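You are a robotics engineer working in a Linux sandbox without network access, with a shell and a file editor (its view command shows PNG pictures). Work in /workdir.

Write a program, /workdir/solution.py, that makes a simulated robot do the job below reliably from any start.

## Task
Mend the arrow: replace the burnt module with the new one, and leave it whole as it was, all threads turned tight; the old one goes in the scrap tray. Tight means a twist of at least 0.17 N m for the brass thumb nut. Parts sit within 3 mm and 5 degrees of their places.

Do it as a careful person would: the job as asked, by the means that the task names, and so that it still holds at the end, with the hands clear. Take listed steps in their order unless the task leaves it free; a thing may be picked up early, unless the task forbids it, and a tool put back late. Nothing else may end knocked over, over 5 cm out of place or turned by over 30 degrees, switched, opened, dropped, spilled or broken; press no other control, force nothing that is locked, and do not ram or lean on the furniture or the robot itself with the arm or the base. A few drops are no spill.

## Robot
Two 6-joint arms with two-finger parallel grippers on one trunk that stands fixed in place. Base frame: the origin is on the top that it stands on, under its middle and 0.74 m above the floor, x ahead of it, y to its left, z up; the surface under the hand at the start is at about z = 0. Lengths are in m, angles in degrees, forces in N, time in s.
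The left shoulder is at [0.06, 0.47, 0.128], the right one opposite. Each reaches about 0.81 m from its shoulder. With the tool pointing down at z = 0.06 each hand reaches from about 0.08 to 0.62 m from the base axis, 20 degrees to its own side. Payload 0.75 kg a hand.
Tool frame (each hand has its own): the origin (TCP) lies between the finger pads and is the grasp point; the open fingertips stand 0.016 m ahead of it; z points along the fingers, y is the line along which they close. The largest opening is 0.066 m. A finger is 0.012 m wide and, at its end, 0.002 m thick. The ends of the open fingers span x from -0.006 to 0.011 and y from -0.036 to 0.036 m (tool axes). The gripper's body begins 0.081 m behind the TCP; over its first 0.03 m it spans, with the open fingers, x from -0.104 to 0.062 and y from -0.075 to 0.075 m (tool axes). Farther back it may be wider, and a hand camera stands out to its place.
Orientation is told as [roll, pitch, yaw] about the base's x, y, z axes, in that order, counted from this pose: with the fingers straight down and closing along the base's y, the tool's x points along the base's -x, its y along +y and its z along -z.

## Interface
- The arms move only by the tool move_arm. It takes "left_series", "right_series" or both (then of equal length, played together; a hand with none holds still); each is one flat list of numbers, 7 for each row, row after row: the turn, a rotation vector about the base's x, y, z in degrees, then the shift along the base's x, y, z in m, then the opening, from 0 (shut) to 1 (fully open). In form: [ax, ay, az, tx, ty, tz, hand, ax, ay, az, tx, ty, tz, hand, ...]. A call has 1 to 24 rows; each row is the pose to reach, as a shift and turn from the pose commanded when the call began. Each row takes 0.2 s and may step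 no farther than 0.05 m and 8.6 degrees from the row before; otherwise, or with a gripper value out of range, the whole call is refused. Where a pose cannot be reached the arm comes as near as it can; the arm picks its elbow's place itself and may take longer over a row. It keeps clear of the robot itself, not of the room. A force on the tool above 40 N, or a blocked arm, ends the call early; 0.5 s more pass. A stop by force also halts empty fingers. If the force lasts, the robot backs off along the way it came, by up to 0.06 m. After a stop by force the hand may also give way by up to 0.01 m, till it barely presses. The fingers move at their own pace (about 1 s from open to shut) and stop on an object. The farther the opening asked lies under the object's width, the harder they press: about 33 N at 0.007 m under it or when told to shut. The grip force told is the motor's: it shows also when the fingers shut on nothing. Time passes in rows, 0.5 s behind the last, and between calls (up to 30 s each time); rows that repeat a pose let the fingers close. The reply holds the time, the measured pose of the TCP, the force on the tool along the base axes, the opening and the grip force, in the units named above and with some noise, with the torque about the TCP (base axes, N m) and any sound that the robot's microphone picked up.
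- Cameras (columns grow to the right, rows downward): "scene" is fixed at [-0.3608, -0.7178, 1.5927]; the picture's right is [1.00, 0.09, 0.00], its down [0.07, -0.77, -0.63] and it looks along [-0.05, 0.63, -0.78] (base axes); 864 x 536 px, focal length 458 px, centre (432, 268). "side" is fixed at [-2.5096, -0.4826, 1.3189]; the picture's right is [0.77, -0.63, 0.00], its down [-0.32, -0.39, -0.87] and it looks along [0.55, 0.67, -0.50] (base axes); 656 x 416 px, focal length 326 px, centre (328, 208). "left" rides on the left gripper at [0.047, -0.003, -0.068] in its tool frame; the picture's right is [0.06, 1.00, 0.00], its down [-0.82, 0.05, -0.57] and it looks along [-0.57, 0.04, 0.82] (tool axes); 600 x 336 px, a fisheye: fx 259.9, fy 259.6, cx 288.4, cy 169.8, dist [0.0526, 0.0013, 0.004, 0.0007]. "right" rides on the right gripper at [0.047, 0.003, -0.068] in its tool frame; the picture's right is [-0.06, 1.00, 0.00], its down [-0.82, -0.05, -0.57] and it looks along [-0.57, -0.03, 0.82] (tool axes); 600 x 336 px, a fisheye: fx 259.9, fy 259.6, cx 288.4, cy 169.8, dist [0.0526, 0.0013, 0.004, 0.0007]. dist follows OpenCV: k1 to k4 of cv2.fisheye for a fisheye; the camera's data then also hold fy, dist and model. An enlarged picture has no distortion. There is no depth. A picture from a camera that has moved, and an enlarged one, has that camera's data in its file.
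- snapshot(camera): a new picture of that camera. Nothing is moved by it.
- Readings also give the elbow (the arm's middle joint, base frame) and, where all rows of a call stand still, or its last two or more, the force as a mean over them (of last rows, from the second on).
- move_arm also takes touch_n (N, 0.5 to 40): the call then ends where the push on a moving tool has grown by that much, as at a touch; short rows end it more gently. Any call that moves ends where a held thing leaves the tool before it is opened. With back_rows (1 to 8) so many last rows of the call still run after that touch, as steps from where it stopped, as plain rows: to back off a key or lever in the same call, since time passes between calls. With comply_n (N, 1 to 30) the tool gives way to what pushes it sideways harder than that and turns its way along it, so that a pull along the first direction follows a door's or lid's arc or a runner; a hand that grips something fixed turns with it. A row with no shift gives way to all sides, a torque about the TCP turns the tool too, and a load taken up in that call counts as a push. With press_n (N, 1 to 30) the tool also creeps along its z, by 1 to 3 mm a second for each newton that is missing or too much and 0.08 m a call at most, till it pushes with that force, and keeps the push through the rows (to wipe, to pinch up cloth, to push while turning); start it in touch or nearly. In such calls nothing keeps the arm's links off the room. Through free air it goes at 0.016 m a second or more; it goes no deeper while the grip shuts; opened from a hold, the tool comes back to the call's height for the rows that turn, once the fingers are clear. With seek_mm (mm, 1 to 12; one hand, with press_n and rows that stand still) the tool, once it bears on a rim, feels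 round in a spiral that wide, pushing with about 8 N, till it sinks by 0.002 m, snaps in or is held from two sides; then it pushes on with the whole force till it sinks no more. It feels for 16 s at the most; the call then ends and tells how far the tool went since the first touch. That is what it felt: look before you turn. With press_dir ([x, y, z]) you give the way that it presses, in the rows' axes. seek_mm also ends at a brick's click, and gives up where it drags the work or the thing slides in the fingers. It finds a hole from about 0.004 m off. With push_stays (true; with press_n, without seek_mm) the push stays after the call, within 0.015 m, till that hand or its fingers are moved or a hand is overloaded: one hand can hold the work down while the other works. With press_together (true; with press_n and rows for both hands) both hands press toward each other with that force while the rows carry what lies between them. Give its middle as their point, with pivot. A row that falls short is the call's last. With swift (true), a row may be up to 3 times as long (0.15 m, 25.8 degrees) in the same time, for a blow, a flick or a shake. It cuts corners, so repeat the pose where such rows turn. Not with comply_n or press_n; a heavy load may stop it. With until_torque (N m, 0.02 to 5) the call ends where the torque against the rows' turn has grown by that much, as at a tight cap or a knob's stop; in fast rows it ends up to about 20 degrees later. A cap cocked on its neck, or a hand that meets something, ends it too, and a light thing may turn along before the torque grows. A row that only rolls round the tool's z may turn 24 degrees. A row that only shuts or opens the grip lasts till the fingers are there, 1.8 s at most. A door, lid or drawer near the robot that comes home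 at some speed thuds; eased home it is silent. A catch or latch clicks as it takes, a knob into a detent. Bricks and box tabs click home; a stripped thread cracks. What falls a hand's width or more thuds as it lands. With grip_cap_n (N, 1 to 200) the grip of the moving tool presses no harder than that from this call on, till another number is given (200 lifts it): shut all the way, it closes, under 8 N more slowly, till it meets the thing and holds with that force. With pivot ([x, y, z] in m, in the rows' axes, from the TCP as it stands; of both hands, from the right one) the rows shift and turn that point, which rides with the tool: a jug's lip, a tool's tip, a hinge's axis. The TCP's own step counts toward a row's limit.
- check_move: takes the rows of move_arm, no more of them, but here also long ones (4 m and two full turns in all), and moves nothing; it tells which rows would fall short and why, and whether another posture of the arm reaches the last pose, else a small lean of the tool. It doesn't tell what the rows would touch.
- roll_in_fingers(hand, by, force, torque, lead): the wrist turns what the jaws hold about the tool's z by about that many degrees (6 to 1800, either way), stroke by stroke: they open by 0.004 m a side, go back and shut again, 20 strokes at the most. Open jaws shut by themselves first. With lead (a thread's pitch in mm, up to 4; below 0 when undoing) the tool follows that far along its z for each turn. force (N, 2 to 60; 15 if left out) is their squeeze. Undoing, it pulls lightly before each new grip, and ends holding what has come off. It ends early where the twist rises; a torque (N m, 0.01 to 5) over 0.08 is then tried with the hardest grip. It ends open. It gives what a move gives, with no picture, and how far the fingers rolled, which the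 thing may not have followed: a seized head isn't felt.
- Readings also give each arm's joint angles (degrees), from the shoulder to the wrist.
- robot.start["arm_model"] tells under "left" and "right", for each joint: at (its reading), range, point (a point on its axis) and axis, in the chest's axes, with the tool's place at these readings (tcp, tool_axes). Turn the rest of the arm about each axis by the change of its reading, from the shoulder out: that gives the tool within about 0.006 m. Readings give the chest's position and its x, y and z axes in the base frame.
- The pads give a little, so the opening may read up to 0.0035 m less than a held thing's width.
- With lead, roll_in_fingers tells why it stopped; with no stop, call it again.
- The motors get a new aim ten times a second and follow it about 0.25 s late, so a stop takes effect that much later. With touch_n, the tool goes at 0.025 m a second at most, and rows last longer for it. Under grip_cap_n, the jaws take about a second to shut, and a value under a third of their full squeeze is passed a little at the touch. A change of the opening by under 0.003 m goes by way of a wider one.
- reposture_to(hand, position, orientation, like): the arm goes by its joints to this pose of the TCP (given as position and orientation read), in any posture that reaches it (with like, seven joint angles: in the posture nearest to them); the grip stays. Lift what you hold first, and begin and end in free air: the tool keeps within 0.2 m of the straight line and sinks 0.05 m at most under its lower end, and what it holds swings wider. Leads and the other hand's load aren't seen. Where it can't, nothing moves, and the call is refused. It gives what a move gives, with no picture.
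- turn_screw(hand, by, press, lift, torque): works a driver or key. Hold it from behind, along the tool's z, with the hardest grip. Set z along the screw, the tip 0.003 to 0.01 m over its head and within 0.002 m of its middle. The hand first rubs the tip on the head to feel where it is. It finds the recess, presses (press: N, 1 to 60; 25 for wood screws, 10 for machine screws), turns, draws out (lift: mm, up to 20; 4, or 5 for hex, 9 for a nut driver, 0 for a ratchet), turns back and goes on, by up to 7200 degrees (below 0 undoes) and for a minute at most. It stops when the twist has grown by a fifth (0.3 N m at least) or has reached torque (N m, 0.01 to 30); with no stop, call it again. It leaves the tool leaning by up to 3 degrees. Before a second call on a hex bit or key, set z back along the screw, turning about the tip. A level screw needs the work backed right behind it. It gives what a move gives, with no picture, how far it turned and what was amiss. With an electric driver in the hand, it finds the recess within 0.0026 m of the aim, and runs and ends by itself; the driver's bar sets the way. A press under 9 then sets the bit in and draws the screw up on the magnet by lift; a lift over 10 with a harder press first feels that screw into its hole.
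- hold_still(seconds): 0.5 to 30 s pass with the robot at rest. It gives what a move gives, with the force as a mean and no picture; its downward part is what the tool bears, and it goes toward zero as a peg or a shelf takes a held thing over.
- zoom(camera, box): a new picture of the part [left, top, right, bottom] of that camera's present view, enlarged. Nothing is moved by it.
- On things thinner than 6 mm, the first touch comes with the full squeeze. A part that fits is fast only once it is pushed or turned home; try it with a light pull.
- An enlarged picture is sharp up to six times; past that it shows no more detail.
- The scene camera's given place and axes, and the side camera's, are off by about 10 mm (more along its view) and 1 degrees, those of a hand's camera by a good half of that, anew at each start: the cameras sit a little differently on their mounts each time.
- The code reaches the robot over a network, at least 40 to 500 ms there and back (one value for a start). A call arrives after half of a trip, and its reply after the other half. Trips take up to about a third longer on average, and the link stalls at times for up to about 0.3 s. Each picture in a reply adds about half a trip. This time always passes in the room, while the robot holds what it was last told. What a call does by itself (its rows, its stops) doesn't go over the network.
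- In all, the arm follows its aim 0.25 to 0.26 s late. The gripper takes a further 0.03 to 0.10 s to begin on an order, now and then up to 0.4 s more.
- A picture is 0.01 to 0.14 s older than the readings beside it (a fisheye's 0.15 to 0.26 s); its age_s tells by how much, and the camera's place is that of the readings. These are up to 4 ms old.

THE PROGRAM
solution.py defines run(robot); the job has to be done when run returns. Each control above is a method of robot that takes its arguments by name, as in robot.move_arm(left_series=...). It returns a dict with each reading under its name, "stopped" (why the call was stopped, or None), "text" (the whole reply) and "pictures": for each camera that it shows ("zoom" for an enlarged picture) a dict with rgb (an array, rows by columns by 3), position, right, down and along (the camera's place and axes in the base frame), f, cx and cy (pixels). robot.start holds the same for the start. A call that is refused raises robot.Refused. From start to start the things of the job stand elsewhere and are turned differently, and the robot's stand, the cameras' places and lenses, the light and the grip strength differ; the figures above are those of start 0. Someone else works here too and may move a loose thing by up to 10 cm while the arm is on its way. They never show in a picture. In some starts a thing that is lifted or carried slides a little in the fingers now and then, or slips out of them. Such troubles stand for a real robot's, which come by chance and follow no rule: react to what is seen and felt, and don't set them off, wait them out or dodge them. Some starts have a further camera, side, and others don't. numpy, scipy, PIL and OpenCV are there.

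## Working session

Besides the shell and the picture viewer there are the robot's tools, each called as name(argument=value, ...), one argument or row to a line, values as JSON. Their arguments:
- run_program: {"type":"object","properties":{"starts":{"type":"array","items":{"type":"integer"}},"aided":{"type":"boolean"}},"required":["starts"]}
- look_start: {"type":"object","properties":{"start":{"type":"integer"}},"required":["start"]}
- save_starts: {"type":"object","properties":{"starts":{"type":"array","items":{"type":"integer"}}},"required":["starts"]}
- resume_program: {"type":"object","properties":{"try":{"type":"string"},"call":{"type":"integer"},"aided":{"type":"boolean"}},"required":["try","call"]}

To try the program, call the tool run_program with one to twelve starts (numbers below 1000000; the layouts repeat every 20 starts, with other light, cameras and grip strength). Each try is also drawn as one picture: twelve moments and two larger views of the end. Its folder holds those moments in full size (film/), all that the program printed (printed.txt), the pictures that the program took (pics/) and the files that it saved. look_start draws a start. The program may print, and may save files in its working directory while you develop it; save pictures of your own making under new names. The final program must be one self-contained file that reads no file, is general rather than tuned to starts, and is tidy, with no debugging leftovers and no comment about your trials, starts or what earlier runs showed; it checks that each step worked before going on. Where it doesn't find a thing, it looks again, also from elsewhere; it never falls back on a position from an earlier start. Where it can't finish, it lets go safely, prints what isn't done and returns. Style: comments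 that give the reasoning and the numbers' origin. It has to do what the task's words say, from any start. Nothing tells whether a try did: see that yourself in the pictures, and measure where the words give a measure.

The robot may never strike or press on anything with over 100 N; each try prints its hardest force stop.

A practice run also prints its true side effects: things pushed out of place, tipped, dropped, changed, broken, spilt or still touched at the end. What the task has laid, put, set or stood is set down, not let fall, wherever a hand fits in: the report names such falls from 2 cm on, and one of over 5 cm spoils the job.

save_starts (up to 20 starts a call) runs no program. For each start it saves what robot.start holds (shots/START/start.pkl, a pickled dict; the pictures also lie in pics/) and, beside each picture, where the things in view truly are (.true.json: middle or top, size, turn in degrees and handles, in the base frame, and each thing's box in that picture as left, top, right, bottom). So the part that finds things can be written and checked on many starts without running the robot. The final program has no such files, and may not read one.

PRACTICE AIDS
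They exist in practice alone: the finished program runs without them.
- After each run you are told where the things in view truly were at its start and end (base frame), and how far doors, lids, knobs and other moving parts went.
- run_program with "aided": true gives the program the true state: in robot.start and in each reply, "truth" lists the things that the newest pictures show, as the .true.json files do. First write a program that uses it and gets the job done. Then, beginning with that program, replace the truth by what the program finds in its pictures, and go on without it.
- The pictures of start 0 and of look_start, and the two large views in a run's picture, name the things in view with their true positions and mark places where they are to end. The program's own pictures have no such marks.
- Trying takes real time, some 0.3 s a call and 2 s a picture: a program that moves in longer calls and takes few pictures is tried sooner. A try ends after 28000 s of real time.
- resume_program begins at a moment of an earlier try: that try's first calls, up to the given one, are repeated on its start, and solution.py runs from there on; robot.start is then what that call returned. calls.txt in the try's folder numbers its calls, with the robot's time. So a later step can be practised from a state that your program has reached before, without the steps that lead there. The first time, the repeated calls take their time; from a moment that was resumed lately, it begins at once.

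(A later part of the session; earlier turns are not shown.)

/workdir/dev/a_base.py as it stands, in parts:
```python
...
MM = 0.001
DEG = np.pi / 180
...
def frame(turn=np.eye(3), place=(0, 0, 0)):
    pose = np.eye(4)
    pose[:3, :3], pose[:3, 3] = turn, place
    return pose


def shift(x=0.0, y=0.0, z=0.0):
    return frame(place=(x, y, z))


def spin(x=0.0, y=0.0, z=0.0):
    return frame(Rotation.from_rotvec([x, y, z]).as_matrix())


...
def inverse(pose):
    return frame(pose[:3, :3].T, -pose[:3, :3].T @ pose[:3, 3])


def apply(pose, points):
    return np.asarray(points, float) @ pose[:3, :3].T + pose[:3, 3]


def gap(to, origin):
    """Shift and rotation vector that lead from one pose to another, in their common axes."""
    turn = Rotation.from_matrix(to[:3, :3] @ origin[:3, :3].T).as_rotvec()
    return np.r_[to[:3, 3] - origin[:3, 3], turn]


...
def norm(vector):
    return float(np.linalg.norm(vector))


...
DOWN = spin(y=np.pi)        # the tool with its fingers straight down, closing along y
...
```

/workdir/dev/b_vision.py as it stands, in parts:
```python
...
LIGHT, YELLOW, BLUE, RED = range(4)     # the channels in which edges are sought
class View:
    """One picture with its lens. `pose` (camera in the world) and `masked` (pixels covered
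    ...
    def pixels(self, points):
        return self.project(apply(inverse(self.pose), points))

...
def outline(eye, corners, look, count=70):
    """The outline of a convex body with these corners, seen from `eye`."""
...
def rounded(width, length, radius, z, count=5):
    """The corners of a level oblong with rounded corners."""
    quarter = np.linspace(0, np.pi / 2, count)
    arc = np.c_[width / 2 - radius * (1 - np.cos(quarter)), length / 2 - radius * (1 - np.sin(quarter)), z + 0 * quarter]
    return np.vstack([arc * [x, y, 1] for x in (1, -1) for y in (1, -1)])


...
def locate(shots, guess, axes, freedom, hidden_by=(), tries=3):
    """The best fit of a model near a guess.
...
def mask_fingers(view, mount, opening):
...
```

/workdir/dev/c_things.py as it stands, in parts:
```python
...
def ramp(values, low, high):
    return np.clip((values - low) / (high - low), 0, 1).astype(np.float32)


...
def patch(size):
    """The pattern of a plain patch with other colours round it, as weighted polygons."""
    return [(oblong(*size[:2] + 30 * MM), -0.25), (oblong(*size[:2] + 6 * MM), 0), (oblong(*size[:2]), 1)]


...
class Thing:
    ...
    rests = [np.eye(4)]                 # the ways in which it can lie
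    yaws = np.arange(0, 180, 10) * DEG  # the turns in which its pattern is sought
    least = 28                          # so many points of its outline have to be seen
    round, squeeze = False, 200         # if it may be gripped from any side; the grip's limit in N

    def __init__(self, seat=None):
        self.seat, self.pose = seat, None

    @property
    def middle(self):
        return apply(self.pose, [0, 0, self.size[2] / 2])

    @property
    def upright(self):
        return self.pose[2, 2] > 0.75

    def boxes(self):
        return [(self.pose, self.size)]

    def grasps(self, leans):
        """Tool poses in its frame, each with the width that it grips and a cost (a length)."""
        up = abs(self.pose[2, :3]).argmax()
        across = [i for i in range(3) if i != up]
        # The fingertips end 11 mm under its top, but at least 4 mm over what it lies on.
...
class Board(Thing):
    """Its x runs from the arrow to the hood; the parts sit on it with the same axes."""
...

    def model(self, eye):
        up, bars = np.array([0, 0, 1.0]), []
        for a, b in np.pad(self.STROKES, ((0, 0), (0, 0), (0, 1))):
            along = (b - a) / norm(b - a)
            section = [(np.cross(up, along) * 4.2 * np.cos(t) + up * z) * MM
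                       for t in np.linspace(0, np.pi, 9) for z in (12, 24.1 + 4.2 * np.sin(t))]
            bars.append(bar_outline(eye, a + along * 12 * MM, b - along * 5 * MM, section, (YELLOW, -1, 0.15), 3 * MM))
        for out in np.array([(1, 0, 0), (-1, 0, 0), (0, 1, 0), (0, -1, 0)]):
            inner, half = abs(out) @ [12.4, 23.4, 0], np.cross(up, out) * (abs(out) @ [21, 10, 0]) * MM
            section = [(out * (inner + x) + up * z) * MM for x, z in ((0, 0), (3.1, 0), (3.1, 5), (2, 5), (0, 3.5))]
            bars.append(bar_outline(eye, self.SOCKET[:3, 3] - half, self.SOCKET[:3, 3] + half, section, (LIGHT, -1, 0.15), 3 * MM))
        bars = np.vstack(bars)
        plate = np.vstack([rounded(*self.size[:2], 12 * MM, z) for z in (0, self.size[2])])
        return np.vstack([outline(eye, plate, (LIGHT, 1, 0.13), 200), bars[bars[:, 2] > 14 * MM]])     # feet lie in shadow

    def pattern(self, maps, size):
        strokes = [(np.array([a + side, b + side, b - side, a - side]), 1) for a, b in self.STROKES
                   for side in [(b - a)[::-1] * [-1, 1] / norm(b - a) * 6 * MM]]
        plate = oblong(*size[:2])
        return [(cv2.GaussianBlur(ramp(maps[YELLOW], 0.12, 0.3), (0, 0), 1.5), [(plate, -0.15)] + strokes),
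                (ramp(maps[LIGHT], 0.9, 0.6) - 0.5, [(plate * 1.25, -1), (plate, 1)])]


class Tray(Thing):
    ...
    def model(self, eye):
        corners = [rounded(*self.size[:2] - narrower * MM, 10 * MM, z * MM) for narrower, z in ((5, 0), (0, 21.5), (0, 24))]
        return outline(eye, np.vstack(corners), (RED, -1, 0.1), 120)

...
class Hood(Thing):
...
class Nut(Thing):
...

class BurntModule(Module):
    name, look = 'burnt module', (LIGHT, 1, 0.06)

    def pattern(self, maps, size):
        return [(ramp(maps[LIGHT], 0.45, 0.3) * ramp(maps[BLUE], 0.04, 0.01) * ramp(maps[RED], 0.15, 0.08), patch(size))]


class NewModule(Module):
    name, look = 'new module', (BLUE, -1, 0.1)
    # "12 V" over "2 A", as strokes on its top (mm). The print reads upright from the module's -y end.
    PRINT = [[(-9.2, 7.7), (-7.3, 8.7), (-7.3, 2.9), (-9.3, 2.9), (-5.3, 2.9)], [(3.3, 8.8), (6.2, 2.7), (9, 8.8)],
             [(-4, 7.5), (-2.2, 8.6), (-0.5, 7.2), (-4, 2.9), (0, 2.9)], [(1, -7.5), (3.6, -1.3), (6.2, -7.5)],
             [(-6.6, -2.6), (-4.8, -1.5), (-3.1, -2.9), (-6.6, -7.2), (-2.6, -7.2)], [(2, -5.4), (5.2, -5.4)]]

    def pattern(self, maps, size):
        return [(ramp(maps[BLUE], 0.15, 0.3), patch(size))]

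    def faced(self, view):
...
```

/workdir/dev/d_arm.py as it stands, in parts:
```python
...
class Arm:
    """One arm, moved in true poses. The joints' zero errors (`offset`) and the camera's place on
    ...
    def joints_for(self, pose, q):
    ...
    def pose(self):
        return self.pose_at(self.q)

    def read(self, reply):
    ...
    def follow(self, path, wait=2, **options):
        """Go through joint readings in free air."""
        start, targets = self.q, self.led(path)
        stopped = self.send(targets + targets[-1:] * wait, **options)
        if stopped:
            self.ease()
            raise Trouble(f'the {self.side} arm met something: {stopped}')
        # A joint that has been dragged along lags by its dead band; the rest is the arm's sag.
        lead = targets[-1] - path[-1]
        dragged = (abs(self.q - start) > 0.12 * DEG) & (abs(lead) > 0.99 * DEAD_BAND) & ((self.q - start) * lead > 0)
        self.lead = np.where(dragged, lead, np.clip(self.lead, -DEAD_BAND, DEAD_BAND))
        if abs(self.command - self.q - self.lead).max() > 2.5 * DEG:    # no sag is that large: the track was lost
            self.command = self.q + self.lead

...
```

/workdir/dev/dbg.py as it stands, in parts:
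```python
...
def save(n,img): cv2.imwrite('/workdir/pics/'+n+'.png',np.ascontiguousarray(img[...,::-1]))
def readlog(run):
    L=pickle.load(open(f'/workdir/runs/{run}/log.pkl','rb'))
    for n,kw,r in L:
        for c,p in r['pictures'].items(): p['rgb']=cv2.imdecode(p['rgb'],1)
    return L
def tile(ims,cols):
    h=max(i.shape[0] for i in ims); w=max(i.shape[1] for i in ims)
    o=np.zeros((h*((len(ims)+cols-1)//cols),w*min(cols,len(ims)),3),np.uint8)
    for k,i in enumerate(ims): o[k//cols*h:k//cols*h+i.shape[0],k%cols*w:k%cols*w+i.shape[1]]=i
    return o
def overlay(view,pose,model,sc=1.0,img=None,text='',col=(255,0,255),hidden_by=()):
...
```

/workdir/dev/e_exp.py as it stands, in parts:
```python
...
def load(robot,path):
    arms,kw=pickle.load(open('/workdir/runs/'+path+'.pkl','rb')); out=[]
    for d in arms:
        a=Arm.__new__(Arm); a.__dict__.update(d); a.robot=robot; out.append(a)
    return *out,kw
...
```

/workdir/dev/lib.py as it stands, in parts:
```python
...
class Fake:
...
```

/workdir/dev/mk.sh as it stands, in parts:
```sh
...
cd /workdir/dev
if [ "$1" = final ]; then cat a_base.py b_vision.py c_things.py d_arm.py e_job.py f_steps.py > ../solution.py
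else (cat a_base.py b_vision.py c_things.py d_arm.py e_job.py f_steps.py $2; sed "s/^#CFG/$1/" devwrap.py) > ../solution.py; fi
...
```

```bash
cd /workdir; ls runs | tail -3; ls runs/020_start16; cat runs/020_start16/printed.txt | cut -c1-260
```

```text
018_start16
019_start16
020_start16
calls.txt
film
film.png
fits.pkl
log.pkl
pics
printed.txt
solution.py
step0.pkl
[0] ===== survey
[1] travel right (260.0,-446.5,220.0,y0.0,t0.0) miss [-5.7 -0.3 -1.1  0.3 -0.7  0.2] q [  7. -32. 121.   0.  90.   6.] sag [ 0.18 -0.23  2.03 -0.4  -2.41  0.94] 
[2] travel left (270.0,230.0,200.0,y-0.1,t0.0) miss [-0.3  0.6  1.4 -0.1  0.  -0.1] q [ 49.  -8. 104.   0.  84.  48.] sag [ 0.07 -0.56  1.   -0.1  -1.51  0.28] 
[4] mount [ 44.53  -7.72 -68.26] 
[5] travel left (270.0,360.0,200.0,y90.0,t0.0) miss [-0.7 -0.3  1.1 -0.1 -0.5 -0.1] q [ 28. -23. 118.  -0.  84. 118.] sag [-0.2  -0.12  0.86  0.04 -1.32  0.1 ] 
[7] travel left (270.0,230.0,200.0,y90.0,t0.0) miss [-1.6  -1.2  -5.7   0.9   0.8   0.31] q [ 49.  -6. 104.   0.  84. 139.] sag [-0.54 -1.    0.71  0.02 -1.49 -0.55] 
[8]   fit#2 sign 0.97/129 (221.7,146.7,4.7,y-60.5,t2.1) d=[ 5.66 -1.34  4.74 -1.54  1.35  3.52] 
[8] FOUND sign (221.7,146.7,4.7,y-60.5,t2.1) back 0.360 <4s>
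[9] travel left (219.0,154.1,162.6,y29.5,t10.0) miss [ 3.37  1.62  1.54 -0.28 -0.15  0.01] q [ 63.  -6. 110.   0.  66.  92.] sag [ 0.13 -0.76  0.71 -0.1  -1.42  0.15] 
[10]   fit#3 sign 0.97/153 (217.5,153.4,-1.2,y-59.8,t3.0) d=[-4.31  6.54 -1.23 -0.82  2.91  0.7 ] 
[10] calib [ 0.09 -0.05 -0.08 -2.92 -0.51 -0.6 ] [-0. -0.  0. -0. -0. -0.] board (234.6,157.8,-0.0,y-61.2,t0.0) 
[12] travel left (270.7,92.1,110.0,y-151.2,t0.0) miss [-1.35  1.19 -1.47  0.14 -0.01  0.01] q [ 61.  17.  90.   3.  73. -90.] sag [ 0.01 -0.61  0.19 -0.01 -1.17 -0.  ] 
[13]   fit#4 sign 0.83/131 (233.1,156.4,-1.2,y-61.4,t0.7) d=[-1.42 -1.33 -1.18 -0.5  -0.53 -0.27] 
[13] calib [-0.01 -0.15 -0.07 -2.63 -0.11 -2.73] [-0. -0. -0. -0. -0. -0.] board (233.6,159.3,-0.0,y-63.2,t0.0) 
[14] travel left (201.8,217.7,99.7,y-15.4,t25.0) miss [ 1.22 -0.59  7.93 -0.76 -0.47 -0.01] q [ 60. -23. 141.   3.  36.  45.] sag [ 0.2   0.53  0.75 -0.09 -1.97  0.26] 
[15]   fit#5 sign 0.98/165 (232.7,159.4,1.9,y-63.0,t0.3) d=[-0.88  0.04  1.93  0.05 -0.28  0.21] 
[15] calib [-0.   -0.49  0.46 -2.61 -0.16 -2.19] [-0. -0. -0.  0.  0.  0.] board (231.4,161.9,-0.0,y-62.6,t0.0) 
[16] travel left (234.9,152.4,86.6,y68.3,t30.0) miss [-1.16  1.65 -5.21  0.64  0.25 -0.36] q [ 61.  -7. 133.   3.  25. 135.] sag [ 0.22 -0.    0.75 -0.32 -1.74  0.84] 
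[17]   fit#6 sign 1.00/146 (230.6,161.7,1.0,y-62.8,t0.3) d=[-0.77 -0.16  0.97 -0.27 -0.1  -0.2 ] 
[17] calib [-0.01 -0.35  0.33 -2.43 -0.01 -2.58] [-0.  0.  0.  0. -0. -0.] board (230.7,161.6,0.0,y-63.0,t0.0) 
[18] travel left (260.0,446.5,220.0,y0.0,t0.0) miss [ 2.25  0.21 -3.22  0.36  0.38  0.53] q [  7. -29. 119.   2.  90.  10.] sag [ 0.05 -0.    0.62 -0.01 -1.31  0.13] 
[19] travel right (270.0,-160.0,200.0,y0.0,t0.0) miss [-3.   2.2 -4.3 -0.9  0.3  0.4] q [57.  4. 92. -0. 86. 56.] sag [ 0.  0.  0. -0.  0.  0.] 
[21] mount [ 49.15  -2.31 -65.39] 
[22] travel right (214.0,55.7,131.1,y21.4,t35.0) miss [-1.81 -3.63 -6.56 -0.36  0.7  -0.32] q [74. 18. 92.  1. 35. 47.] sag [ 0.04  0.08 -1.24 -0.54  0.62 -0.11] 
[23]   fit#7 sign 0.86/173 (231.0,147.0,-1.4,y-68.0,t6.4) d=[  0.31 -14.64  -1.4    0.25   6.41  -4.89] 
[23] calib [-0.33 -0.32  0.3  -2.43 -0.   -2.56] [ 1.9   1.67 -1.73 -5.69 -1.48 -1.59] board (232.5,162.5,-0.0,y-62.6,t0.0) 
[25] travel right (245.3,36.6,90.1,y-158.3,t35.0) miss [ 3.05  0.39 -1.43 -2.99  0.54 -0.15] q [  68.   19.   96.    5.   34. -135.] sag [0. 0. 0. 0. 0. 0.] 
[26]   fit#8 sign 0.95/205 (232.3,161.8,0.3,y-62.5,t0.4) d=[-0.29 -0.67  0.3   0.42 -0.02  0.17] 
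[26] calib [ 0.26 -0.32  0.3  -2.43  0.   -2.57] [ 2.61  1.35 -1.36 -7.18 -1.24  0.79] board (229.3,160.7,0.0,y-63.2,t0.0) 
[28] travel right (209.2,133.5,99.7,y-17.8,t25.0) miss [ 3.5  -0.78 -3.8  -2.75  2.01 -0.1 ] q [73. 42. 53.  9. 65. 93.] sag [ 0.  0. -0.  0.  0.  0.] 
[29]   fit#9 sign 0.97/145 (229.3,157.2,-2.4,y-63.6,t0.2) d=[-0.02 -3.52 -2.44  0.03 -0.16 -0.41] 
[29] calib [ 0.62  0.17 -0.25 -2.48  0.08 -2.21] [ 2.45  0.73 -0.43 -6.81 -1.6   0.3 ] board (228.6,157.2,0.0,y-63.2,t0.0) 
[31] travel right (239.5,56.3,86.6,y71.9,t30.0) miss [-0.74 -1.47  2.13 -1.62  1.91  1.06] q [68. 24. 86. 10. 43. -4.] sag [ 0.  0.  0.  0.  0. -0.] 
[32]   fit#10 sign 0.94/176 (229.8,157.7,-0.8,y-63.5,t0.2) d=[ 1.14  0.44 -0.75 -0.06 -0.15 -0.28] 
[32] calib [ 0.53  0.19 -0.27 -2.48  0.08 -2.2 ] [ 2.33  0.76 -0.57 -6.53 -1.48 -0.16] board (229.2,157.5,-0.0,y-63.1,t0.0) 
[33] travel right (270.0,-290.0,200.0,y90.0,t0.0) miss [-0.96  2.68  4.13  0.95  0.34 -0.21] q [ 38. -16. 112.   7.  86. -49.] sag [ 0.13  0.13  0.67 -0.95 -0.43  0.01] 
[35] travel right (270.0,-160.0,200.0,y90.0,t0.0) miss [ 1.68 -0.61 -5.57 -0.91  0.6   0.37] q [ 53.   3.  92.   6.  87. -35.] sag [ 0.38 -0.77  0.72 -0.93 -0.68  0.63] 
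[37] travel right (260.0,-446.5,220.0,y0.0,t0.0) miss [-1.05  0.83  7.02 -0.77 -1.95 -0.65] q [  6. -32. 120.   5.  92.   9.] sag [-0.93  0.64  1.11  0.11 -0.66 -1.31] 
[39] travel left (243.5,33.1,187.9,y88.7,t20.0) miss [ -0.62   1.15 -10.86   1.35   0.48  -0.1 ] q [ 67.  10.  89.   2.  62. 159.] sag [ 0.15 -1.11  0.54  0.09 -1.37  0.33] 
[41] travel left (270.0,100.0,200.0,y90.0,t0.0) miss [-0.19 -2.04  0.8  -0.37 -0.13  0.27] q [ 60.  13.  78.   3.  88. 153.] sag [ 0.02 -1.17  0.78  0.02 -1.16 -0.07] 
[43] travel left (270.0,230.0,200.0,y90.0,t0.0) miss [-1.29  1.4   4.19 -0.23 -0.43 -0.21] q [ 48.  -8. 104.   2.  84. 141.] sag [-0.1  -0.44  0.81  0.19 -1.46  0.01] 
[45] travel left (270.0,360.0,200.0,y90.0,t0.0) miss [ 0.29 -1.14  3.29 -0.44 -0.35 -0.17] q [ 27. -23. 118.   3.  85. 120.] sag [-0.11 -0.19  1.24 -0.04 -1.63  0.18] 
[46]   fit#11 scrap tray 0.99/119 (284.4,-153.9,-1.2,y81.9,t0.2) d=[ 0.36  0.13 -1.21 -0.25  0.03  1.91] 
[46]   fit#13 scrap tray 1.00/120 (283.0,-153.5,-1.0,y82.1,t0.1) d=[-0.99 -1.46 -1.05 -0.06 -0.02  2.11] 
[47] travel left (260.0,446.5,220.0,y0.0,t0.0) miss [-0.2  -0.56 -1.54  0.14  0.1   0.28] q [  6. -30. 120.   2.  90.   9.] sag [-0.41 -0.24  0.98  0.09 -1.43 -0.4 ] 
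[48] travel right (283.0,-153.5,110.0,y-0.7,t0.0) miss [ 2.72 -1.77 -9.01 -1.69  0.33  0.17] q [ 52.  10. 102.   6.  71.  56.] sag [-0.9  -0.82  1.26  0.94 -1.13 -1.38] 
[49]   fit#15 scrap tray 1.00/118 (281.5,-153.2,-1.8,y82.3,t0.1) d=[-1.46  0.28 -1.83 -0.03  0.08  0.18] 
[49] FOUND scrap tray (281.5,-153.2,-1.8,y82.3,t0.1) back 0.360 
[49]   fit#16 new module 0.69/48 (172.3,-121.9,-0.1,y76.3,t0.0) d=[ 0.32  2.08 -0.11  0.02 -0.02 -3.65] 
[49]   fit#17 new module 0.73/51 (172.5,-120.8,-0.3,y74.6,t8.6) d=[ 0.47  3.15 -0.29  6.23 -5.97 -5.65] 
[49]   fit#20 new module 0.73/51 (169.5,-132.6,11.2,y-70.9,t89.9) d=[-0.81 -1.21 -0.83 -0.08 -0.03 -0.98] 
[49]   fit#21 new module 0.76/53 (169.4,-131.9,9.8,y76.3,t86.4) d=[-0.95 -0.58 -2.17  3.46 -0.84  0.09] 
[49]   fit#26 new module 0.51/36 (170.7,-121.0,-0.2,y79.7,t0.0) d=[ 0.72  1.04 -0.16  0.01 -0.03 -0.26] 
[49]   fit#27 new module 0.59/41 (171.0,-120.3,-0.6,y77.9,t6.8) d=[ 1.01  1.66 -0.61  0.91 -6.71 -2.19] 
[49]   fit#29 new module 0.71/50 (167.8,-129.5,12.3,y124.6,t90.0) d=[-0.51  1.91  0.26  0.04  0.03  0.2 ] 
[49]   fit#30 new module 0.73/51 (168.2,-129.7,12.8,y171.5,t90.0) d=[-0.2   1.7   0.81  0.63  3.94  1.22] 
[49]   fit#33 new module 0.50/35 (172.4,-137.3,22.3,y171.3,t90.0) d=[ 4.03 -1.92 -0.7  -0.06 -0.08  1.32] 
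[49]   fit#34 new module 0.76/53 (172.9,-133.8,20.9,y171.7,t80.0) d=[ 4.58  1.52 -2.11  9.75 -2.54  1.76] 
[50] travel right (171.3,-123.2,110.0,y-0.5,t0.0) miss [ 2.14 -1.08  1.51 -0.17 -0.41 -0.01] q [ 70.   4. 107.   6.  70.  73.] sag [-0.77 -0.67  1.37  1.42 -1.43 -1.45] 
[51]   fit#37 new module 0.49/34 (167.9,-131.9,11.8,y168.8,t90.0) d=[-1.64  0.7  -0.21  0.01  0.07  0.89] 
[51]   fit#38 new module 0.80/56 (167.7,-129.5,14.0,y-90.0,t77.3) d=[ -1.83   3.02   2.86 -12.82   0.03  -0.04] 
[51]   fit#39 new module 0.81/57 (168.5,-119.9,-1.3,y79.8,t0.1) d=[ 0.54  0.08 -1.32  0.09  0.03 -0.18] 
[51]   fit#42 new module 0.83/58 (166.8,-129.6,15.9,y-76.7,t78.6) d=[  0.48  -0.27   3.93 -12.21  -3.07  -1.62] 
[51]   fit#44 new module 0.76/53 (165.3,-131.4,24.0,y168.9,t89.9) d=[ 4.92 -2.07  1.01 -0.07 -0.08 -1.06] 
[51]   fit#45 new module 0.86/60 (160.6,-130.8,27.0,y169.9,t89.5) d=[ 0.29 -1.46  4.04  2.76 12.9  -0.1 ] 
[51] FOUND new module (168.5,-119.9,-1.3,y79.8,t0.1) back 0.360 <4s>
[51] CHECKPOINT 0 survey [('arrow sig', [0.227, 0.157, 0.024], -63.0, 0), ('grey hood', [0.261, 0.09, 0.026], -63.0, 0), ('new modul', [0.163, -0.119, 0.01], 80.0, 0), ('brass thu', [0.239, 0.079, 0.047], -63.0, 0), ('scrap tra', [0.276, -0.152, 0.012], 82.0, 
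```

```bash
cd /workdir/dev; cat lib.py; cat dbg.py
```

```text
for f in ('a_base','b_vision','c_things','d_arm','dbg'): exec(open('/workdir/dev/'+f+'.py').read())
import pickle
class Fake:
    def __init__(s,L): s.start=L[0][2]
def cmds(L,side):
    A=Arm(Fake(L),side); C=frame(DOWN[:3,:3],A.pose[:3,3]); out=[]
    for i,(n,kw,r) in enumerate(L):
        if n=='move_arm' and kw.get(side+'_series'):
            s=np.array(kw[side+'_series']).reshape(-1,7)
            C=frame(spin(*s[-1,:3]*DEG)[:3,:3]@C[:3,:3],C[:3,3]+s[-1,3:6])
            q0=A.q; A.read(r); qc=A.joints_for(C,A.q)
            out.append((i,q0,A.q,qc,r))
    return out
import pickle, cv2, numpy as np
np.set_printoptions(suppress=True,linewidth=200,precision=2)
def save(n,img): cv2.imwrite('/workdir/pics/'+n+'.png',np.ascontiguousarray(img[...,::-1]))
def readlog(run):
    L=pickle.load(open(f'/workdir/runs/{run}/log.pkl','rb'))
    for n,kw,r in L:
        for c,p in r['pictures'].items(): p['rgb']=cv2.imdecode(p['rgb'],1)
    return L
def tile(ims,cols):
    h=max(i.shape[0] for i in ims); w=max(i.shape[1] for i in ims)
    o=np.zeros((h*((len(ims)+cols-1)//cols),w*min(cols,len(ims)),3),np.uint8)
    for k,i in enumerate(ims): o[k//cols*h:k//cols*h+i.shape[0],k%cols*w:k%cols*w+i.shape[1]]=i
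    return o
def overlay(view,pose,model,sc=1.0,img=None,text='',col=(255,0,255),hidden_by=()):
    if img is None:
        img=np.clip(view.rgb*210,0,255).astype(np.uint8); img[view.masked,2]=90
        img=cv2.resize(img,None,fx=sc,fy=sc,interpolation=cv2.INTER_CUBIC)
    if model is not None:
        rows=model(apply(inverse(pose),view.pose[:3,3])); P=apply(pose,rows[:,:3]); uv=view.pixels(P); ok=view.shows(uv)
        for box in hidden_by: ok&=~behind_box(view.pose[:3,3],P,*box,margin=.0015)
        if ok.any():
            rows=rows[ok]; uv=uv[ok]
            q,n,w=seek_edges(view,inverse(view.pose)@pose,rows,0.006*view.focal[0]); good=(abs(((q-uv)*n).sum(1))/view.focal[0]<.004)&(w>.2)
            for p,g in zip((uv+.5)*sc-.5,good): cv2.circle(img,tuple(np.round(p*16).astype(int)),14,(0,255,0) if g else col,-1,cv2.LINE_AA,4)
    if text: cv2.putText(img,text,(4,img.shape[0]-6),0,.45,(255,255,0),1,cv2.LINE_AA)
    return img
def bundle(items,make,p0,sig,reaches=(.03,.02,.012,.008,.006,.006),posesig=(.01,.01,.01,.1,.1,.1)):
    # items: [views, pose, hidden(pose)->boxes, tag]; make(p,tag)->model ; rows must keep their count for fixed eye
    from scipy.optimize import least_squares
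    names=list(p0); p=np.array([p0[k] for k in names],float); pp=p.copy(); sg=np.array([sig.get(k,5.) if isinstance(sig,dict) else sig for k in names])
    D=lambda p:dict(zip(names,p))
    for ang in reaches:
        F=[]
        for k,(views,pose,hid,tag) in enumerate(items):
            for v in views:
                eye=apply(inverse(pose),v.pose[:3,3]); rows=make(D(p),tag)(eye); P=apply(pose,rows[:,:3]); keep=v.shows(v.pixels(P))
                for box in hid(pose): keep&=~behind_box(v.pose[:3,3],P,*box,margin=.001)
                if not keep.any(): continue
                spot,nrm,w=seek_edges(v,inverse(v.pose)@pose,rows[keep],ang*v.focal[0])
                G=[]
                for j in range(len(p)):
                    r2=make(D(p+np.eye(len(p))[j]*1e-3),tag)(eye)
                    G.append((r2[keep,:3]-rows[keep,:3])/1e-3 if len(r2)==len(rows) and abs(r2[:,:3]-rows[:,:3]).max()<1e-4 else np.zeros((keep.sum(),3)))
                F.append((k,v,rows[keep,:3],np.array(G),spot,nrm,w))
        n=len(p); x=np.zeros(n+6*len(items))
        def res(f,dp,six):
            k,v,P,G,spot,nrm,w=f
            return ((v.pixels(apply(items[k][1]@nudge(six),P+np.einsum('j,jni->ni',dp,G)))-spot)*nrm).sum(1)/v.focal[0]
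        Js=[];rs=[]
        for f in F:
            r0=res(f,np.zeros(n),np.zeros(6)); J=np.zeros((len(r0),len(x)))
            for j in range(n): J[:,j]=(res(f,np.eye(n)[j]*1e-3,np.zeros(6))-r0)/1e-3
            for j in range(6): J[:,n+6*f[0]+j]=(res(f,np.zeros(n),np.eye(6)[j]*1e-6)-r0)/1e-6
            Js.append(J); rs.append(r0)
        J=np.vstack(Js); r0=np.concatenate(rs); w0=np.concatenate([f[-1] for f in F]); pr=np.r_[1/sg**2,np.tile(1/np.array(posesig)**2,len(items))]; x0=np.r_[p-pp,np.zeros(len(x)-n)]
        for it in range(8):
            r=r0+J@x; sc=max(.002,ang/(1+it*.5)); w=w0/(1+(r/sc)**2)**2/sc**2/5; H=J.T@(J*w[:,None])+np.diag(pr)
            x=x-np.linalg.solve(H,J.T@(w*r)+pr*(x+x0))
        p=p+x[:n]
        for k in range(len(items)): items[k][1]=items[k][1]@nudge(x[n+6*k:n+6*k+6])
    r=r0+J@x; print('share',((abs(r)<.004)&(w0>.2)).mean(),'rms',np.sqrt(np.median(r[w0>.2]**2))*1.48)
    s=np.sqrt(np.diag(np.linalg.inv(H)))[:n]; print('  '.join(f'{k}={v:.2f}±{e:.2f}' for k,v,e in zip(names,p,s)))
    return D(p)
def views_of(run,arms,kinds=('snapshot',),first=0):
    out=[]
    for c,(n,k,r) in enumerate(readlog(run)):
        if n=='move_arm':
            for A in arms: A.read(r)
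        if n in kinds and k['camera'] in('left','right') and c>=first:
            A=arms[k['camera']=='right']; v=View(r['pictures']['zoom' if n=='zoom' else A.side],getattr(A,'white',np.array([212.,210,184]))); v.pose=A.pose@A.mount; v.q=A.q; v.side=A.side; v.call=c; v.opening=A.opening; v.tool=A.pose; v.truth=r.get('truth'); mask_fingers(v,A.mount,A.opening); out.append(v)
    return out
def layouts():
    import json,glob; out=[]
    for s in range(20):
        T={}
        for f in glob.glob(f'/workdir/shots/{s}/pics/*.true.json'):
            d=json.load(open(f)); d=d if isinstance(d,list) else d.get('things',d)
            T.update({t['name']:flat(*t['centre'][:2],t['yaw']*DEG) for t in d if 'centre' in t})
        out.append(T)
    return out
class Start:
    def __init__(s,k): s.start=pickle.load(open(f'/workdir/shots/{k}/start.pkl','rb'))
```

```bash
cd /workdir/dev; cat > t30.py <<'EOF'
exec(open('lib.py').read())
import sys
L=readlog(sys.argv[1]); U=np.array([1000]*3+[57.3]*3)
for side in sys.argv[2:]:
    A=Arm(Fake(L),side,[]); C=frame(DOWN[:3,:3],A.pose[:3,3])
    print(side,'start',gap(A.pose,C)*U)
    for i,(n,kw,r) in enumerate(L):
        if n=='move_arm':
            q0=A.q; A.read(r)
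            if kw.get(side+'_series'):
                s=np.array(kw[side+'_series']).reshape(-1,7)
                C=frame(spin(*s[-1,:3]*DEG)[:3,:3]@C[:3,:3],C[:3,3]+s[-1,3:6])
                qc=A.joints_for(C,A.q)
                print(i,len(s),'t',r['clock'],'pose-cmd',gap(A.pose,C)*U,'qc-q',(qc-A.q)/DEG,'dq',((A.q-q0)/DEG).round(), r['stopped'] or '')
            elif abs(A.q-q0).max()>0.05*DEG: print(i,'   idle moved',(A.q-q0)/DEG)
EOF
python3 t30.py 020_start16 right left; python3 - <<'EOF'
import pickle
L=pickle.load(open('/workdir/runs/020_start16/log.pkl','rb'))
for i in (1,19,22,25): print(L[i][2]['text'][:900]); print()
EOF
```

```text
right start [ 0.    0.    0.   -1.    0.89  0.61]
1 21 t 5.1 pose-cmd [0.48 1.9  9.12 0.33 1.03 0.81] qc-q [-0.07 -0.83  2.28 -0.46 -2.44  0.74] dq [-49. -70.  85.   0. -17. -49.] 
2    idle moved [-0.02 -0.04  0.07 -0.   -0.02  0.08]
5    idle moved [-0.09  0.02  0.12  0.01 -0.04 -0.09]
7    idle moved [-0.05 -0.04  0.07  0.   -0.02 -0.05]
9    idle moved [-0.06 -0.02  0.05  0.   -0.03 -0.06]
11    idle moved [-0.05 -0.06  0.04  0.    0.02 -0.05]
14    idle moved [-0.05 -0.02  0.02 -0.    0.01  0.05]
16    idle moved [ 0.01 -0.09  0.08 -0.01 -0.09  0.01]
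19 14 t 54.3 pose-cmd [-1.99 -2.54  6.96 -0.89  0.84  0.85] qc-q [ 0.07 -0.04  1.39 -0.21 -2.54  0.96] dq [ 50.  36. -30.  -0.  -4.  50.] 
22 11 t 58.3 pose-cmd [-1.95 -5.78  1.7  -1.67  0.49 -0.02] qc-q [-0.04  0.55  0.21  0.1  -2.5  -0.15] dq [ 17.  14.   1.   1. -51.  -9.] 
24 24 t 65.2 pose-cmd [-3.37 -0.46  6.19 -0.93  0.3   0.29] qc-q [-0.35  0.42  1.02  0.51 -2.39 -0.57] dq [  -5.    1.    3.    5.   -0. -162.] 
25 6 t 67.2 pose-cmd [-4.   -1.38  4.16 -1.13  0.3   0.69] qc-q [-0.32  0.38  0.73  0.19 -2.29  0.13] dq [ -0.   0.   1.  -0.  -1. -20.] 
27 24 t 73.8 pose-cmd [ 1.86 -5.95  0.59 -1.39  0.09  0.75] qc-q [ 0.41  0.22  0.11 -0.08 -1.76  1.13] dq [  4.  11. -27.  -0.  24. 133.] 
28 21 t 78.8 pose-cmd [ 2.9  -3.41  2.42 -0.95 -0.06  0.19] qc-q [ 0.31 -0.06  0.82  0.28 -1.7   0.23] dq [  1.  11. -16.   5.   7.  95.] 
30 24 t 85.6 pose-cmd [-4.02 -1.86  5.28 -0.69  0.35  0.76] qc-q [-0.2   0.56  0.41 -0.14 -1.81  0.37] dq [ -5. -17.  33.   1. -22. -97.] 
31 2 t 86.7 pose-cmd [-3.92 -1.96  4.98 -0.78  0.39  0.76] qc-q [-0.18  0.5   0.47 -0.14 -1.92  0.38] dq [-0.  0. -0.  0.  0. -0.] 
33 16 t 91.8 pose-cmd [-2.25  0.98  5.3  -0.39  0.8   0.54] qc-q [-0.32 -0.3   1.27 -0.16 -1.86 -0.01] dq [-30. -41.  25.  -2.  43. -45.] 
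35 8 t 94.7 pose-cmd [-1.46 -4.28  4.1  -0.79  1.2   0.83] qc-q [ 0.46 -0.06  0.79 -0.44 -2.22  1.1 ] dq [ 15.  19. -19.  -1.   1.  15.] 
37 20 t 100.0 pose-cmd [-0.46 -0.51  9.52  0.14  0.51  0.78] qc-q [ 0.35 -0.34  2.03 -0.21 -2.28  0.91] dq [-48. -35.  28.  -1.   5.  43.] 
38    idle moved [ 0.04 -0.07  0.12  0.01  0.04  0.04]
45    idle moved [-0.06 -0.02 -0.    0.    0.03 -0.05]
47    idle moved [ 0.11 -0.03  0.03 -0.1   0.    0.11]
48 15 t 126.7 pose-cmd [-2.32 -2.51  5.48 -0.6   0.79  0.49] qc-q [ 0.08  0.36  0.58 -0.18 -1.95  0.45] dq [ 47.  42. -18.   0. -21.  47.] 
50 7 t 138.5 pose-cmd [ 0.32 -1.68  1.86 -1.26  0.42  0.51] qc-q [ 0.11 -0.45  0.96  0.13 -1.88  0.39] dq [17. -6.  6.  0. -1. 17.] 
left start [ 0.    0.    0.    0.7   0.9  -0.11]
2 6 t 7.1 pose-cmd [ 1.7  -0.11  0.09  0.99  1.07 -0.15] qc-q [ 0.32 -1.16  1.25 -0.16 -1.54  0.48] dq [  9. -11.  15.   0.  -5.   9.] 
5 23 t 13.4 pose-cmd [-0.17 -2.05  2.84  0.41  0.8  -0.75] qc-q [-0.45 -0.72  1.11 -0.02 -1.29  0.3 ] dq [-21. -16.  15.  -0.   1.  69.] 
7 8 t 18.3 pose-cmd [-2.93  1.33  0.19  1.16  0.89  0.04] qc-q [-0.29 -0.4   0.46  0.08 -1.52 -0.35] dq [ 21.  17. -14.   0.  -1.  22.] 
9 17 t 24.3 pose-cmd [1.8  1.32 3.59 0.55 0.34 0.43] qc-q [ 0.38 -0.16  0.96 -0.04 -1.45 -0.05] dq [ 13.   0.   6.   0. -18. -47.] 
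11 24 t 30.9 pose-cmd [-3.55  2.15 -0.67  1.23  0.45 -0.11] qc-q [-0.37 -0.2   0.17  0.23 -1.25 -0.38] dq [  -1.   22.  -18.    2.    7. -167.] 
12 5 t 32.7 pose-cmd [-3.61  2.94 -0.35  1.07  0.57 -0.11] qc-q [-0.24 -0.01 -0.06  0.05 -1.14 -0.2 ] dq [ -0.   2.  -1.   0.   0. -14.] 
14 23 t 39.2 pose-cmd [-1.08  0.18  2.69  0.94  0.5  -0.48] qc-q [-0.05 -0.07  1.   -0.15 -2.    0.46] dq [ -0. -40.  51.  -0. -37. 134.] 
16 19 t 44.8 pose-cmd [ 1.46  1.92  4.42  0.54  0.12 -0.27] qc-q [ 0.47  0.6   0.62 -0.38 -1.77  1.04] dq [  1.  16.  -8.   0. -12.  90.] 
18 21 t 50.6 pose-cmd [-3.08 -0.61  1.48  0.05  1.04 -0.18] qc-q [-0.2  -0.13  0.37 -0.07 -1.28 -0.07] dq [ -54.  -22.  -14.   -1.   66. -125.] 
19    idle moved [ 0.    0.01 -0.1  -0.02 -0.01  0.  ]
24    idle moved [-0.04  0.08 -0.13 -0.    0.05 -0.04]
27    idle moved [-0.07  0.09 -0.1  -0.    0.01 -0.07]
28    idle moved [-0.01 -0.05  0.02 -0.02 -0.06 -0.02]
33    idle moved [-0.02  0.09 -0.06  0.02  0.07 -0.02]
38 24 t 105.8 pose-cmd [ 2.2   4.29 -4.08  1.59  0.34 -0.18] qc-q [ 0.41 -0.48  0.23  0.14 -1.37  0.54] dq [ 60.  39. -30.   0. -28. 149.] 
39 1 t 106.7 pose-cmd [ 2.2   4.09 -3.98  1.59  0.34 -0.18] qc-q [ 0.4  -0.51  0.29  0.15 -1.4   0.53] dq [ 0.  0. -0. -0.  0.  0.] 
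41 7 t 109.4 pose-cmd [-1.91  0.43 -1.51  1.06  0.53 -0.01] qc-q [-0.23 -0.57  0.53  0.08 -1.13 -0.27] dq [ -7.   3. -10.   0.  26.  -6.] 
43 8 t 112.3 pose-cmd [-0.86 -1.25 -0.26  1.18  0.89 -0.23] qc-q [-0.35 -1.04  1.06  0.13 -1.49 -0.19] dq [-12. -21.  26.  -0.  -4. -12.] 
45 8 t 115.1 pose-cmd [ 0.44 -1.85  4.51  0.42  0.79 -0.42] qc-q [-0.36 -0.79  1.49  0.02 -1.6  -0.02] dq [-21. -15.  14.   0.   1. -21.] 
47 19 t 122.8 pose-cmd [-1.37 -2.06  0.85  0.19  1.52 -0.12] qc-q [-0.66 -0.84  0.73  0.03 -1.4  -0.6 ] dq [ -21.   -7.    2.   -0.    5. -110.] 
48    idle moved [-0.18 -0.03 -0.08  0.08 -0.01 -0.18]
50    idle moved [-0.1  -0.03 -0.17 -0.03  0.01 -0.1 ]
clock: 5.1
left_position: [0.3487, 0.2301, 0.2117]
left_orientation: [0.7, 0.9, -0.1]
left_wrist_force: [0.7, -0.1, -0.2]
left_mean force: [0.02, 0.07, -0.21]
left_wrist_torque: [-0.09, -0.01, -0.05]
left_opening: 0.066
left_finger_force: 0.1
left_joint angles: [39.7, 3.9, 0.0, 88.4, 0.0, 88.9, 39.5]
left_elbow: [0.121, 0.4189, 0.423]
right_position: [0.2543, -0.4468, 0.2189]
right_orientation: [0.3, -0.7, 0.2]
right_wrist_force: [4.3, 2.6, 3.3]
right_mean force: [4.06, 1.9, 3.08]
right_wrist_torque: [0.02, 0.09, -0.09]
right_opening: 0.066
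right_finger_force: 0.2
right_joint angles: [6.6, -31.6, 0.0, 120.9, 0.2, 90.0, 6.4]
right_elbow: [-0.0459, -0.4819, 0.4151]
right joints allow a turn about the tool's z of: [160.0, -180.0]
chest position: [0.0001, -0.0, 0.1279]
chest axes: [[1.0, 0.0, 0.0], [0.0, 1.0, 0.0], [0.0, 0.0, 1.0]]

clock: 54.3
left_position: [0.2633, 0.4381, 0.2179]
left_orientation: [-2.0, 0.7, 3.1]
left_wrist_force: [-4.0, -0.6, -1.9]
left_mean force: [-3.8, -0.51, -3.32]
left_wrist_torque: [-0.04, -0.09, 0.07]
left_opening: 0.066
left_finger_force: 0.1
left_joint angles: [6.9, -28.9, 0.0, 119.3, 2.1, 90.0, 10.0]
left_elbow: [-0.032, 0.481, 0.4189]
right_position: [0.267, -0.1578, 0.1957]
right_orientation: [-0.9, 0.3, 0.4]
right_wrist_force: [-3.0, -6.3, -2.7]
right_mean force: [-3.5, -5.82, -2.76]
right_wrist_torque: [-0.06, 0.0, 0.12]
right_opening: 0.066
right_finger_force: 0.2
right_joint angles: [56.5, 3.8, 0.0, 91.6, -0.2, 85.5, 56.1]
right_elbow: [0.1041, -0.404, 0.423]
right joints allow a turn about the tool's z of: [110.0, -230.0]
chest position: [0.0001, -0.0, 0.1279]
chest axes: [[1.0, 0.0, 0.0], [0.0, 1.0, 0.0], [0.0, 0.0, 1.0]]

clock: 58.3
left_position: [0.2635, 0.4381, 0.2182]
left_orientation: [-2.0, 0.6, 3.1]
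left_wrist_force: [-2.3, -0.5, -2.6]
left_mean force: [-3.03, -0.66, -2.3]
left_wrist_torque: [-0.04, -0.09, 0.09]
left_opening: 0.066
left_finger_force: 0.2
left_joint angles: [6.8, -28.9, 0.0, 119.2, 2.1, 90.0, 9.9]
left_elbow: [-0.032, 0.481, 0.4189]
right_position: [0.2122, 0.0521, 0.1245]
right_orientation: [26.9, -22.4, 21.1]
right_wrist_force: [-2.3, -8.8, 0.0]
right_mean force: [-2.07, -7.96, -0.02]
right_wrist_torque: [-0.19, 0.16, -0.08]
right_opening: 0.066
right_finger_force: 0.1
right_joint angles: [73.6, 18.2, 0.0, 92.4, 0.5, 35.0, 46.7]
right_elbow: [0.1022, -0.3259, 0.3949]
right joints allow a turn about the tool's z of: [130.0, -220.0]
chest position: [0.0001, -0.0, 0.1279]
chest axes: [[1.0, 0.0, 0.0], [0.0, 1.0, 0.0], [0.0, 0.0, 1.0]]

clock: 67.2
left_position: [0.2639, 0.4382, 0.2187]
left_orientation: [-2.0, 0.6, 3.1]
left_wrist_force: [-2.2, 0.0, -1.0]
left_mean force: [-2.02, -0.35, -1.16]
left_wrist_torque: [-0.04, -0.04, 0.09]
left_opening: 0.066
left_finger_force: 0.1
left_joint angles: [6.8, -28.9, 0.0, 119.1, 2.1, 90.0, 9.9]
left_elbow: [-0.032, 0.481, 0.4189]
right_position: [0.2503, 0.0234, 0.0906]
right_orientation: [-25.4, 17.8, -164.0]
right_wrist_force: [-0.4, 0.1, 2.7]
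right_mean force: [-0.18, 1.38, 2.06]
right_wrist_torque: [0.01, 0.07, -0.09]
right_opening: 0.066
right_finger_force: 0.0
right_joint angles: [68.0, 19.5, 0.0, 95.9, 4.6, 34.1, -135.2]
right_elbow: [0.1191, -0.3249, 0.391]
right joints allow a turn about the tool's z of: [310.0, -40.0]
chest position: [0.0001, -0.0, 0.1279]
chest axes: [[1.0, 0.0, 0.0], [0.0, 1.0, 0.0], [0.0, 0.0, 1.0]]
```

```bash
cd /workdir/dev; cat >> dbg.py <<'EOF'
def fitview(L,f):
    n,k,r=L[f['call']]; v=View(r['pictures']['zoom' if n=='zoom' else f['side']],f['white']); v.pose=f['pose']; v.doubt=f['doubt']; mask_fingers(v,f['mount'],f['opening']); return v
def thing_of(name): return {t.name:t for t in (Board(),Tray(),NewModule(),Nut(),Hood(),BurntModule())}[name]
def crop_overlay(v,pose,thing,sc=4,half=None,text='',hidden_by=()):
    img=overlay(v,pose,thing.model,sc,hidden_by=hidden_by)
    rows=thing.model(apply(inverse(pose),v.pose[:3,3])); uv=v.pixels(apply(pose,rows[:,:3])); c=(uv.min(0)+uv.max(0))/2; h=half or int((uv.max(0)-uv.min(0)).max()/2*1.25+6)
    img=cv2.copyMakeBorder(img,2000,2000,2000,2000,0); x,y=(np.clip(c,0,600)*sc+2000).astype(int); h=min(int(h*sc),1500)
    img=cv2.resize(img[y-h:y+h,x-h:x+h],(440,440),interpolation=cv2.INTER_AREA); cv2.putText(img,text,(4,432),0,.5,(255,255,0),1,cv2.LINE_AA); return img
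EOF
cat > showfit.py <<'EOF'
exec(open('/workdir/dev/lib.py').read())
import sys,glob,os
run=os.path.basename(glob.glob(f'/workdir/runs/{sys.argv[1]}*')[0])
L=readlog(run); F=pickle.load(open(f'/workdir/runs/{run}/fits.pkl','rb')); ims=[]
for i in sys.argv[2:]:
    f=F[int(i)]; v=fitview(L,f); hid=[b for b in f['hiders']]
    ims.append(crop_overlay(v,f['fit'],thing_of(f['thing']),text=f"#{i} c{f['call']} {f['thing']} {f['share']:.2f}/{f['count']}"))
save('fit',tile(ims,3))
EOF
python3 showfit.py 020 16 21 34 39 42 45
```

```text
(no output)
```

View /workdir/pics/fit.png

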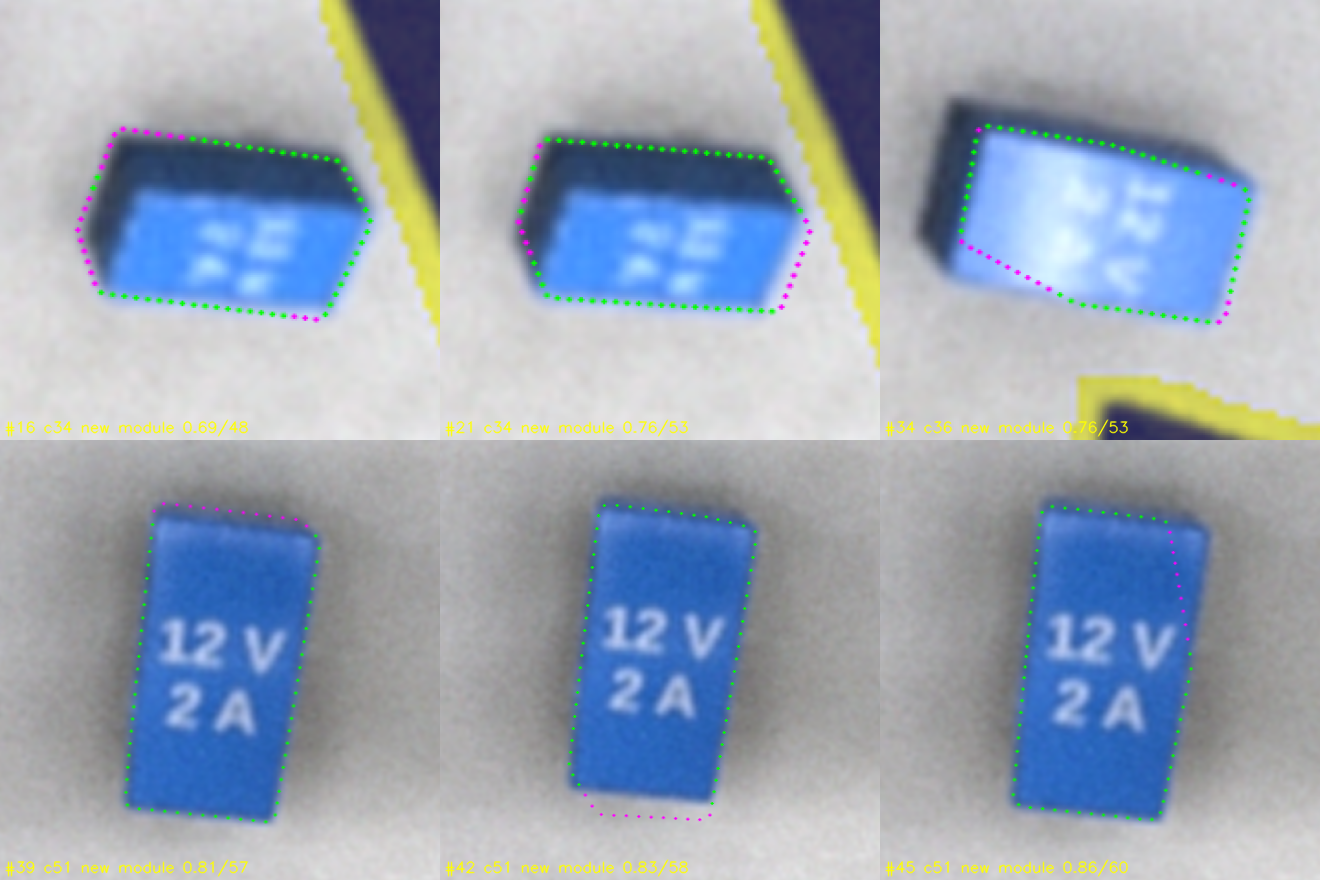

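```bash
cd /workdir/dev; python3 - <<'EOF'
import re
s=open('c_things.py').read()
old=s[s.index("    def model(self, eye):\n        width, length, height = self.size"):s.index("class BurntModule")]
new='''    @property
    def corners(self):
        width, length, height = self.size
        return np.vstack([rounded(width - 2 * inset, length - 2 * inset, 1.4 * MM - inset, z, 3)
                          for inset, rise in np.array([(1.4, 0), (0.4, 0.4), (0, 1.4)]) * MM for z in (rise, height - rise)])


'''
s=s.replace(old,new)
s=s.replace('''    name, look = 'burnt module', (LIGHT, 1, 0.06)
''','''    name = 'burnt module'

    def model(self, eye):
        return outline(eye, self.corners, (LIGHT, 1, 0.06))
''')
s=s.replace("    name, look = 'new module', (BLUE, -1, 0.1)\n","    name = 'new module'\n")
s=s.replace('''    def pattern(self, maps, size):
        return [(ramp(maps[BLUE], 0.15, 0.3), patch(size))]
''','''    def model(self, eye):
        """The rim of the face that is turned to the eye, which is lit and bright blue, and the
        outline of the dark sides where it lies well clear of that rim."""
        corners, middle = self.corners, [0, 0, self.size[2] / 2]
        axis = (abs(eye - middle) - self.size / 2).argmax()
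        ahead = np.sign(eye - middle)[axis] * (corners - middle)[:, axis]
        rim = outline(eye, corners[ahead > ahead.max() - 0.5 * MM], (BLUE, -1, 0.1))
        sides = outline(eye, corners, (BLUE, -1, 0.05), 50)
        a, b = ((rows[:, :3] - eye) / np.linalg.norm(rows[:, :3] - eye, axis=1, keepdims=True) for rows in (sides, rim))
        return np.vstack([rim, sides[(a @ b.T).max(1) < np.cos(0.03)]])

    def pattern(self, maps, size):
        return [(ramp(maps[BLUE], 0.15, 0.3), patch(size))]
''')
open('c_things.py','w').write(s)
s=open('d_arm.py').read()
s=s.replace("> 2.5 * DEG:    # no sag","> 4.5 * DEG:    # no sag")
open('d_arm.py','w').write(s)
EOF
cat > refit.py <<'EOF'
exec(open('/workdir/dev/lib.py').read())
import sys,glob,os
U=np.array([1000]*3+[57.3]*3)
run=os.path.basename(glob.glob(f'/workdir/runs/{sys.argv[1]}*')[0])
L=readlog(run); F=pickle.load(open(f'/workdir/runs/{run}/fits.pkl','rb')); ims=[]
for i in sys.argv[2:]:
    f=F[int(i)]; v=fitview(L,f); th=thing_of(f['thing'])
    hid=[b for b in f['hiders'] if not (abs(apply(inverse(b[0]@shift(z=b[1][2]/2)),f['guess'][:3,3]))-b[1]/2).max()<-.003]
    r=locate([(v,th.model)],f['guess'],f['pivot'],f['freedom'],hid)
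    print(i,f['thing'],f"{f['share']:.2f}/{f['count']} -> {r.share:.2f}/{r.count}",gap(r.pose,f['fit'])*U)
    ims.append(crop_overlay(v,r.pose,th,text=f"#{i} c{f['call']} {f['thing']} {r.share:.2f}/{r.count}",hidden_by=hid))
save('fit',tile(ims,3 if len(ims)<10 else 4))
EOF
python3 refit.py 020 16 20 21 26 29 30 33 34 37 38 39 42 44 45
```

```text
16 new module 0.69/48 -> 0.88/73 [-0.13 -1.38  0.51  0.06 -0.01  3.59]
20 new module 0.73/51 -> 0.67/60 [ 2.64 -0.2  -0.54 -0.05 -0.11  0.14]
21 new module 0.76/53 -> 0.91/64 [ 3.59 -0.12 -0.11 18.69 -4.23 -0.26]
26 new module 0.51/36 -> 1.00/70 [ 0.51 -1.04  0.99  0.07  0.09 -0.27]
29 new module 0.71/50 -> 0.60/45 [ 3.79 -0.27 -0.9  -0.04 -0.18 -0.12]
30 new module 0.73/51 -> 0.59/46 [ 3.5  -0.08 -1.56 -1.24 -4.68 -1.41]
33 new module 0.50/35 -> 0.58/54 [-0.08  0.08 -0.13 -0.01 -0.03  0.26]
34 new module 0.76/53 -> 0.67/58 [-0.53  0.51 -1.06 -0.64 -0.58 -0.57]
37 new module 0.49/34 -> 0.67/47 [-3.17 -0.07 -1.54  0.01  0.18 -0.01]
38 new module 0.80/56 -> 0.69/48 [-1.03  1.55 -5.84  4.4  -1.78 -0.03]
39 new module 0.81/57 -> 1.00/70 [-1.2  -0.17  2.72 -0.07 -0.08 -0.08]
42 new module 0.83/58 -> 0.67/47 [-2.77 -1.61 -5.   15.57  5.65  1.41]
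44 new module 0.76/53 -> 0.46/36 [-14.13   1.63  -1.49   0.07   0.19   0.6 ]
45 new module 0.86/60 -> 0.67/61 [ 1.66  0.31 -4.42 -0.26  3.04  1.52]
```

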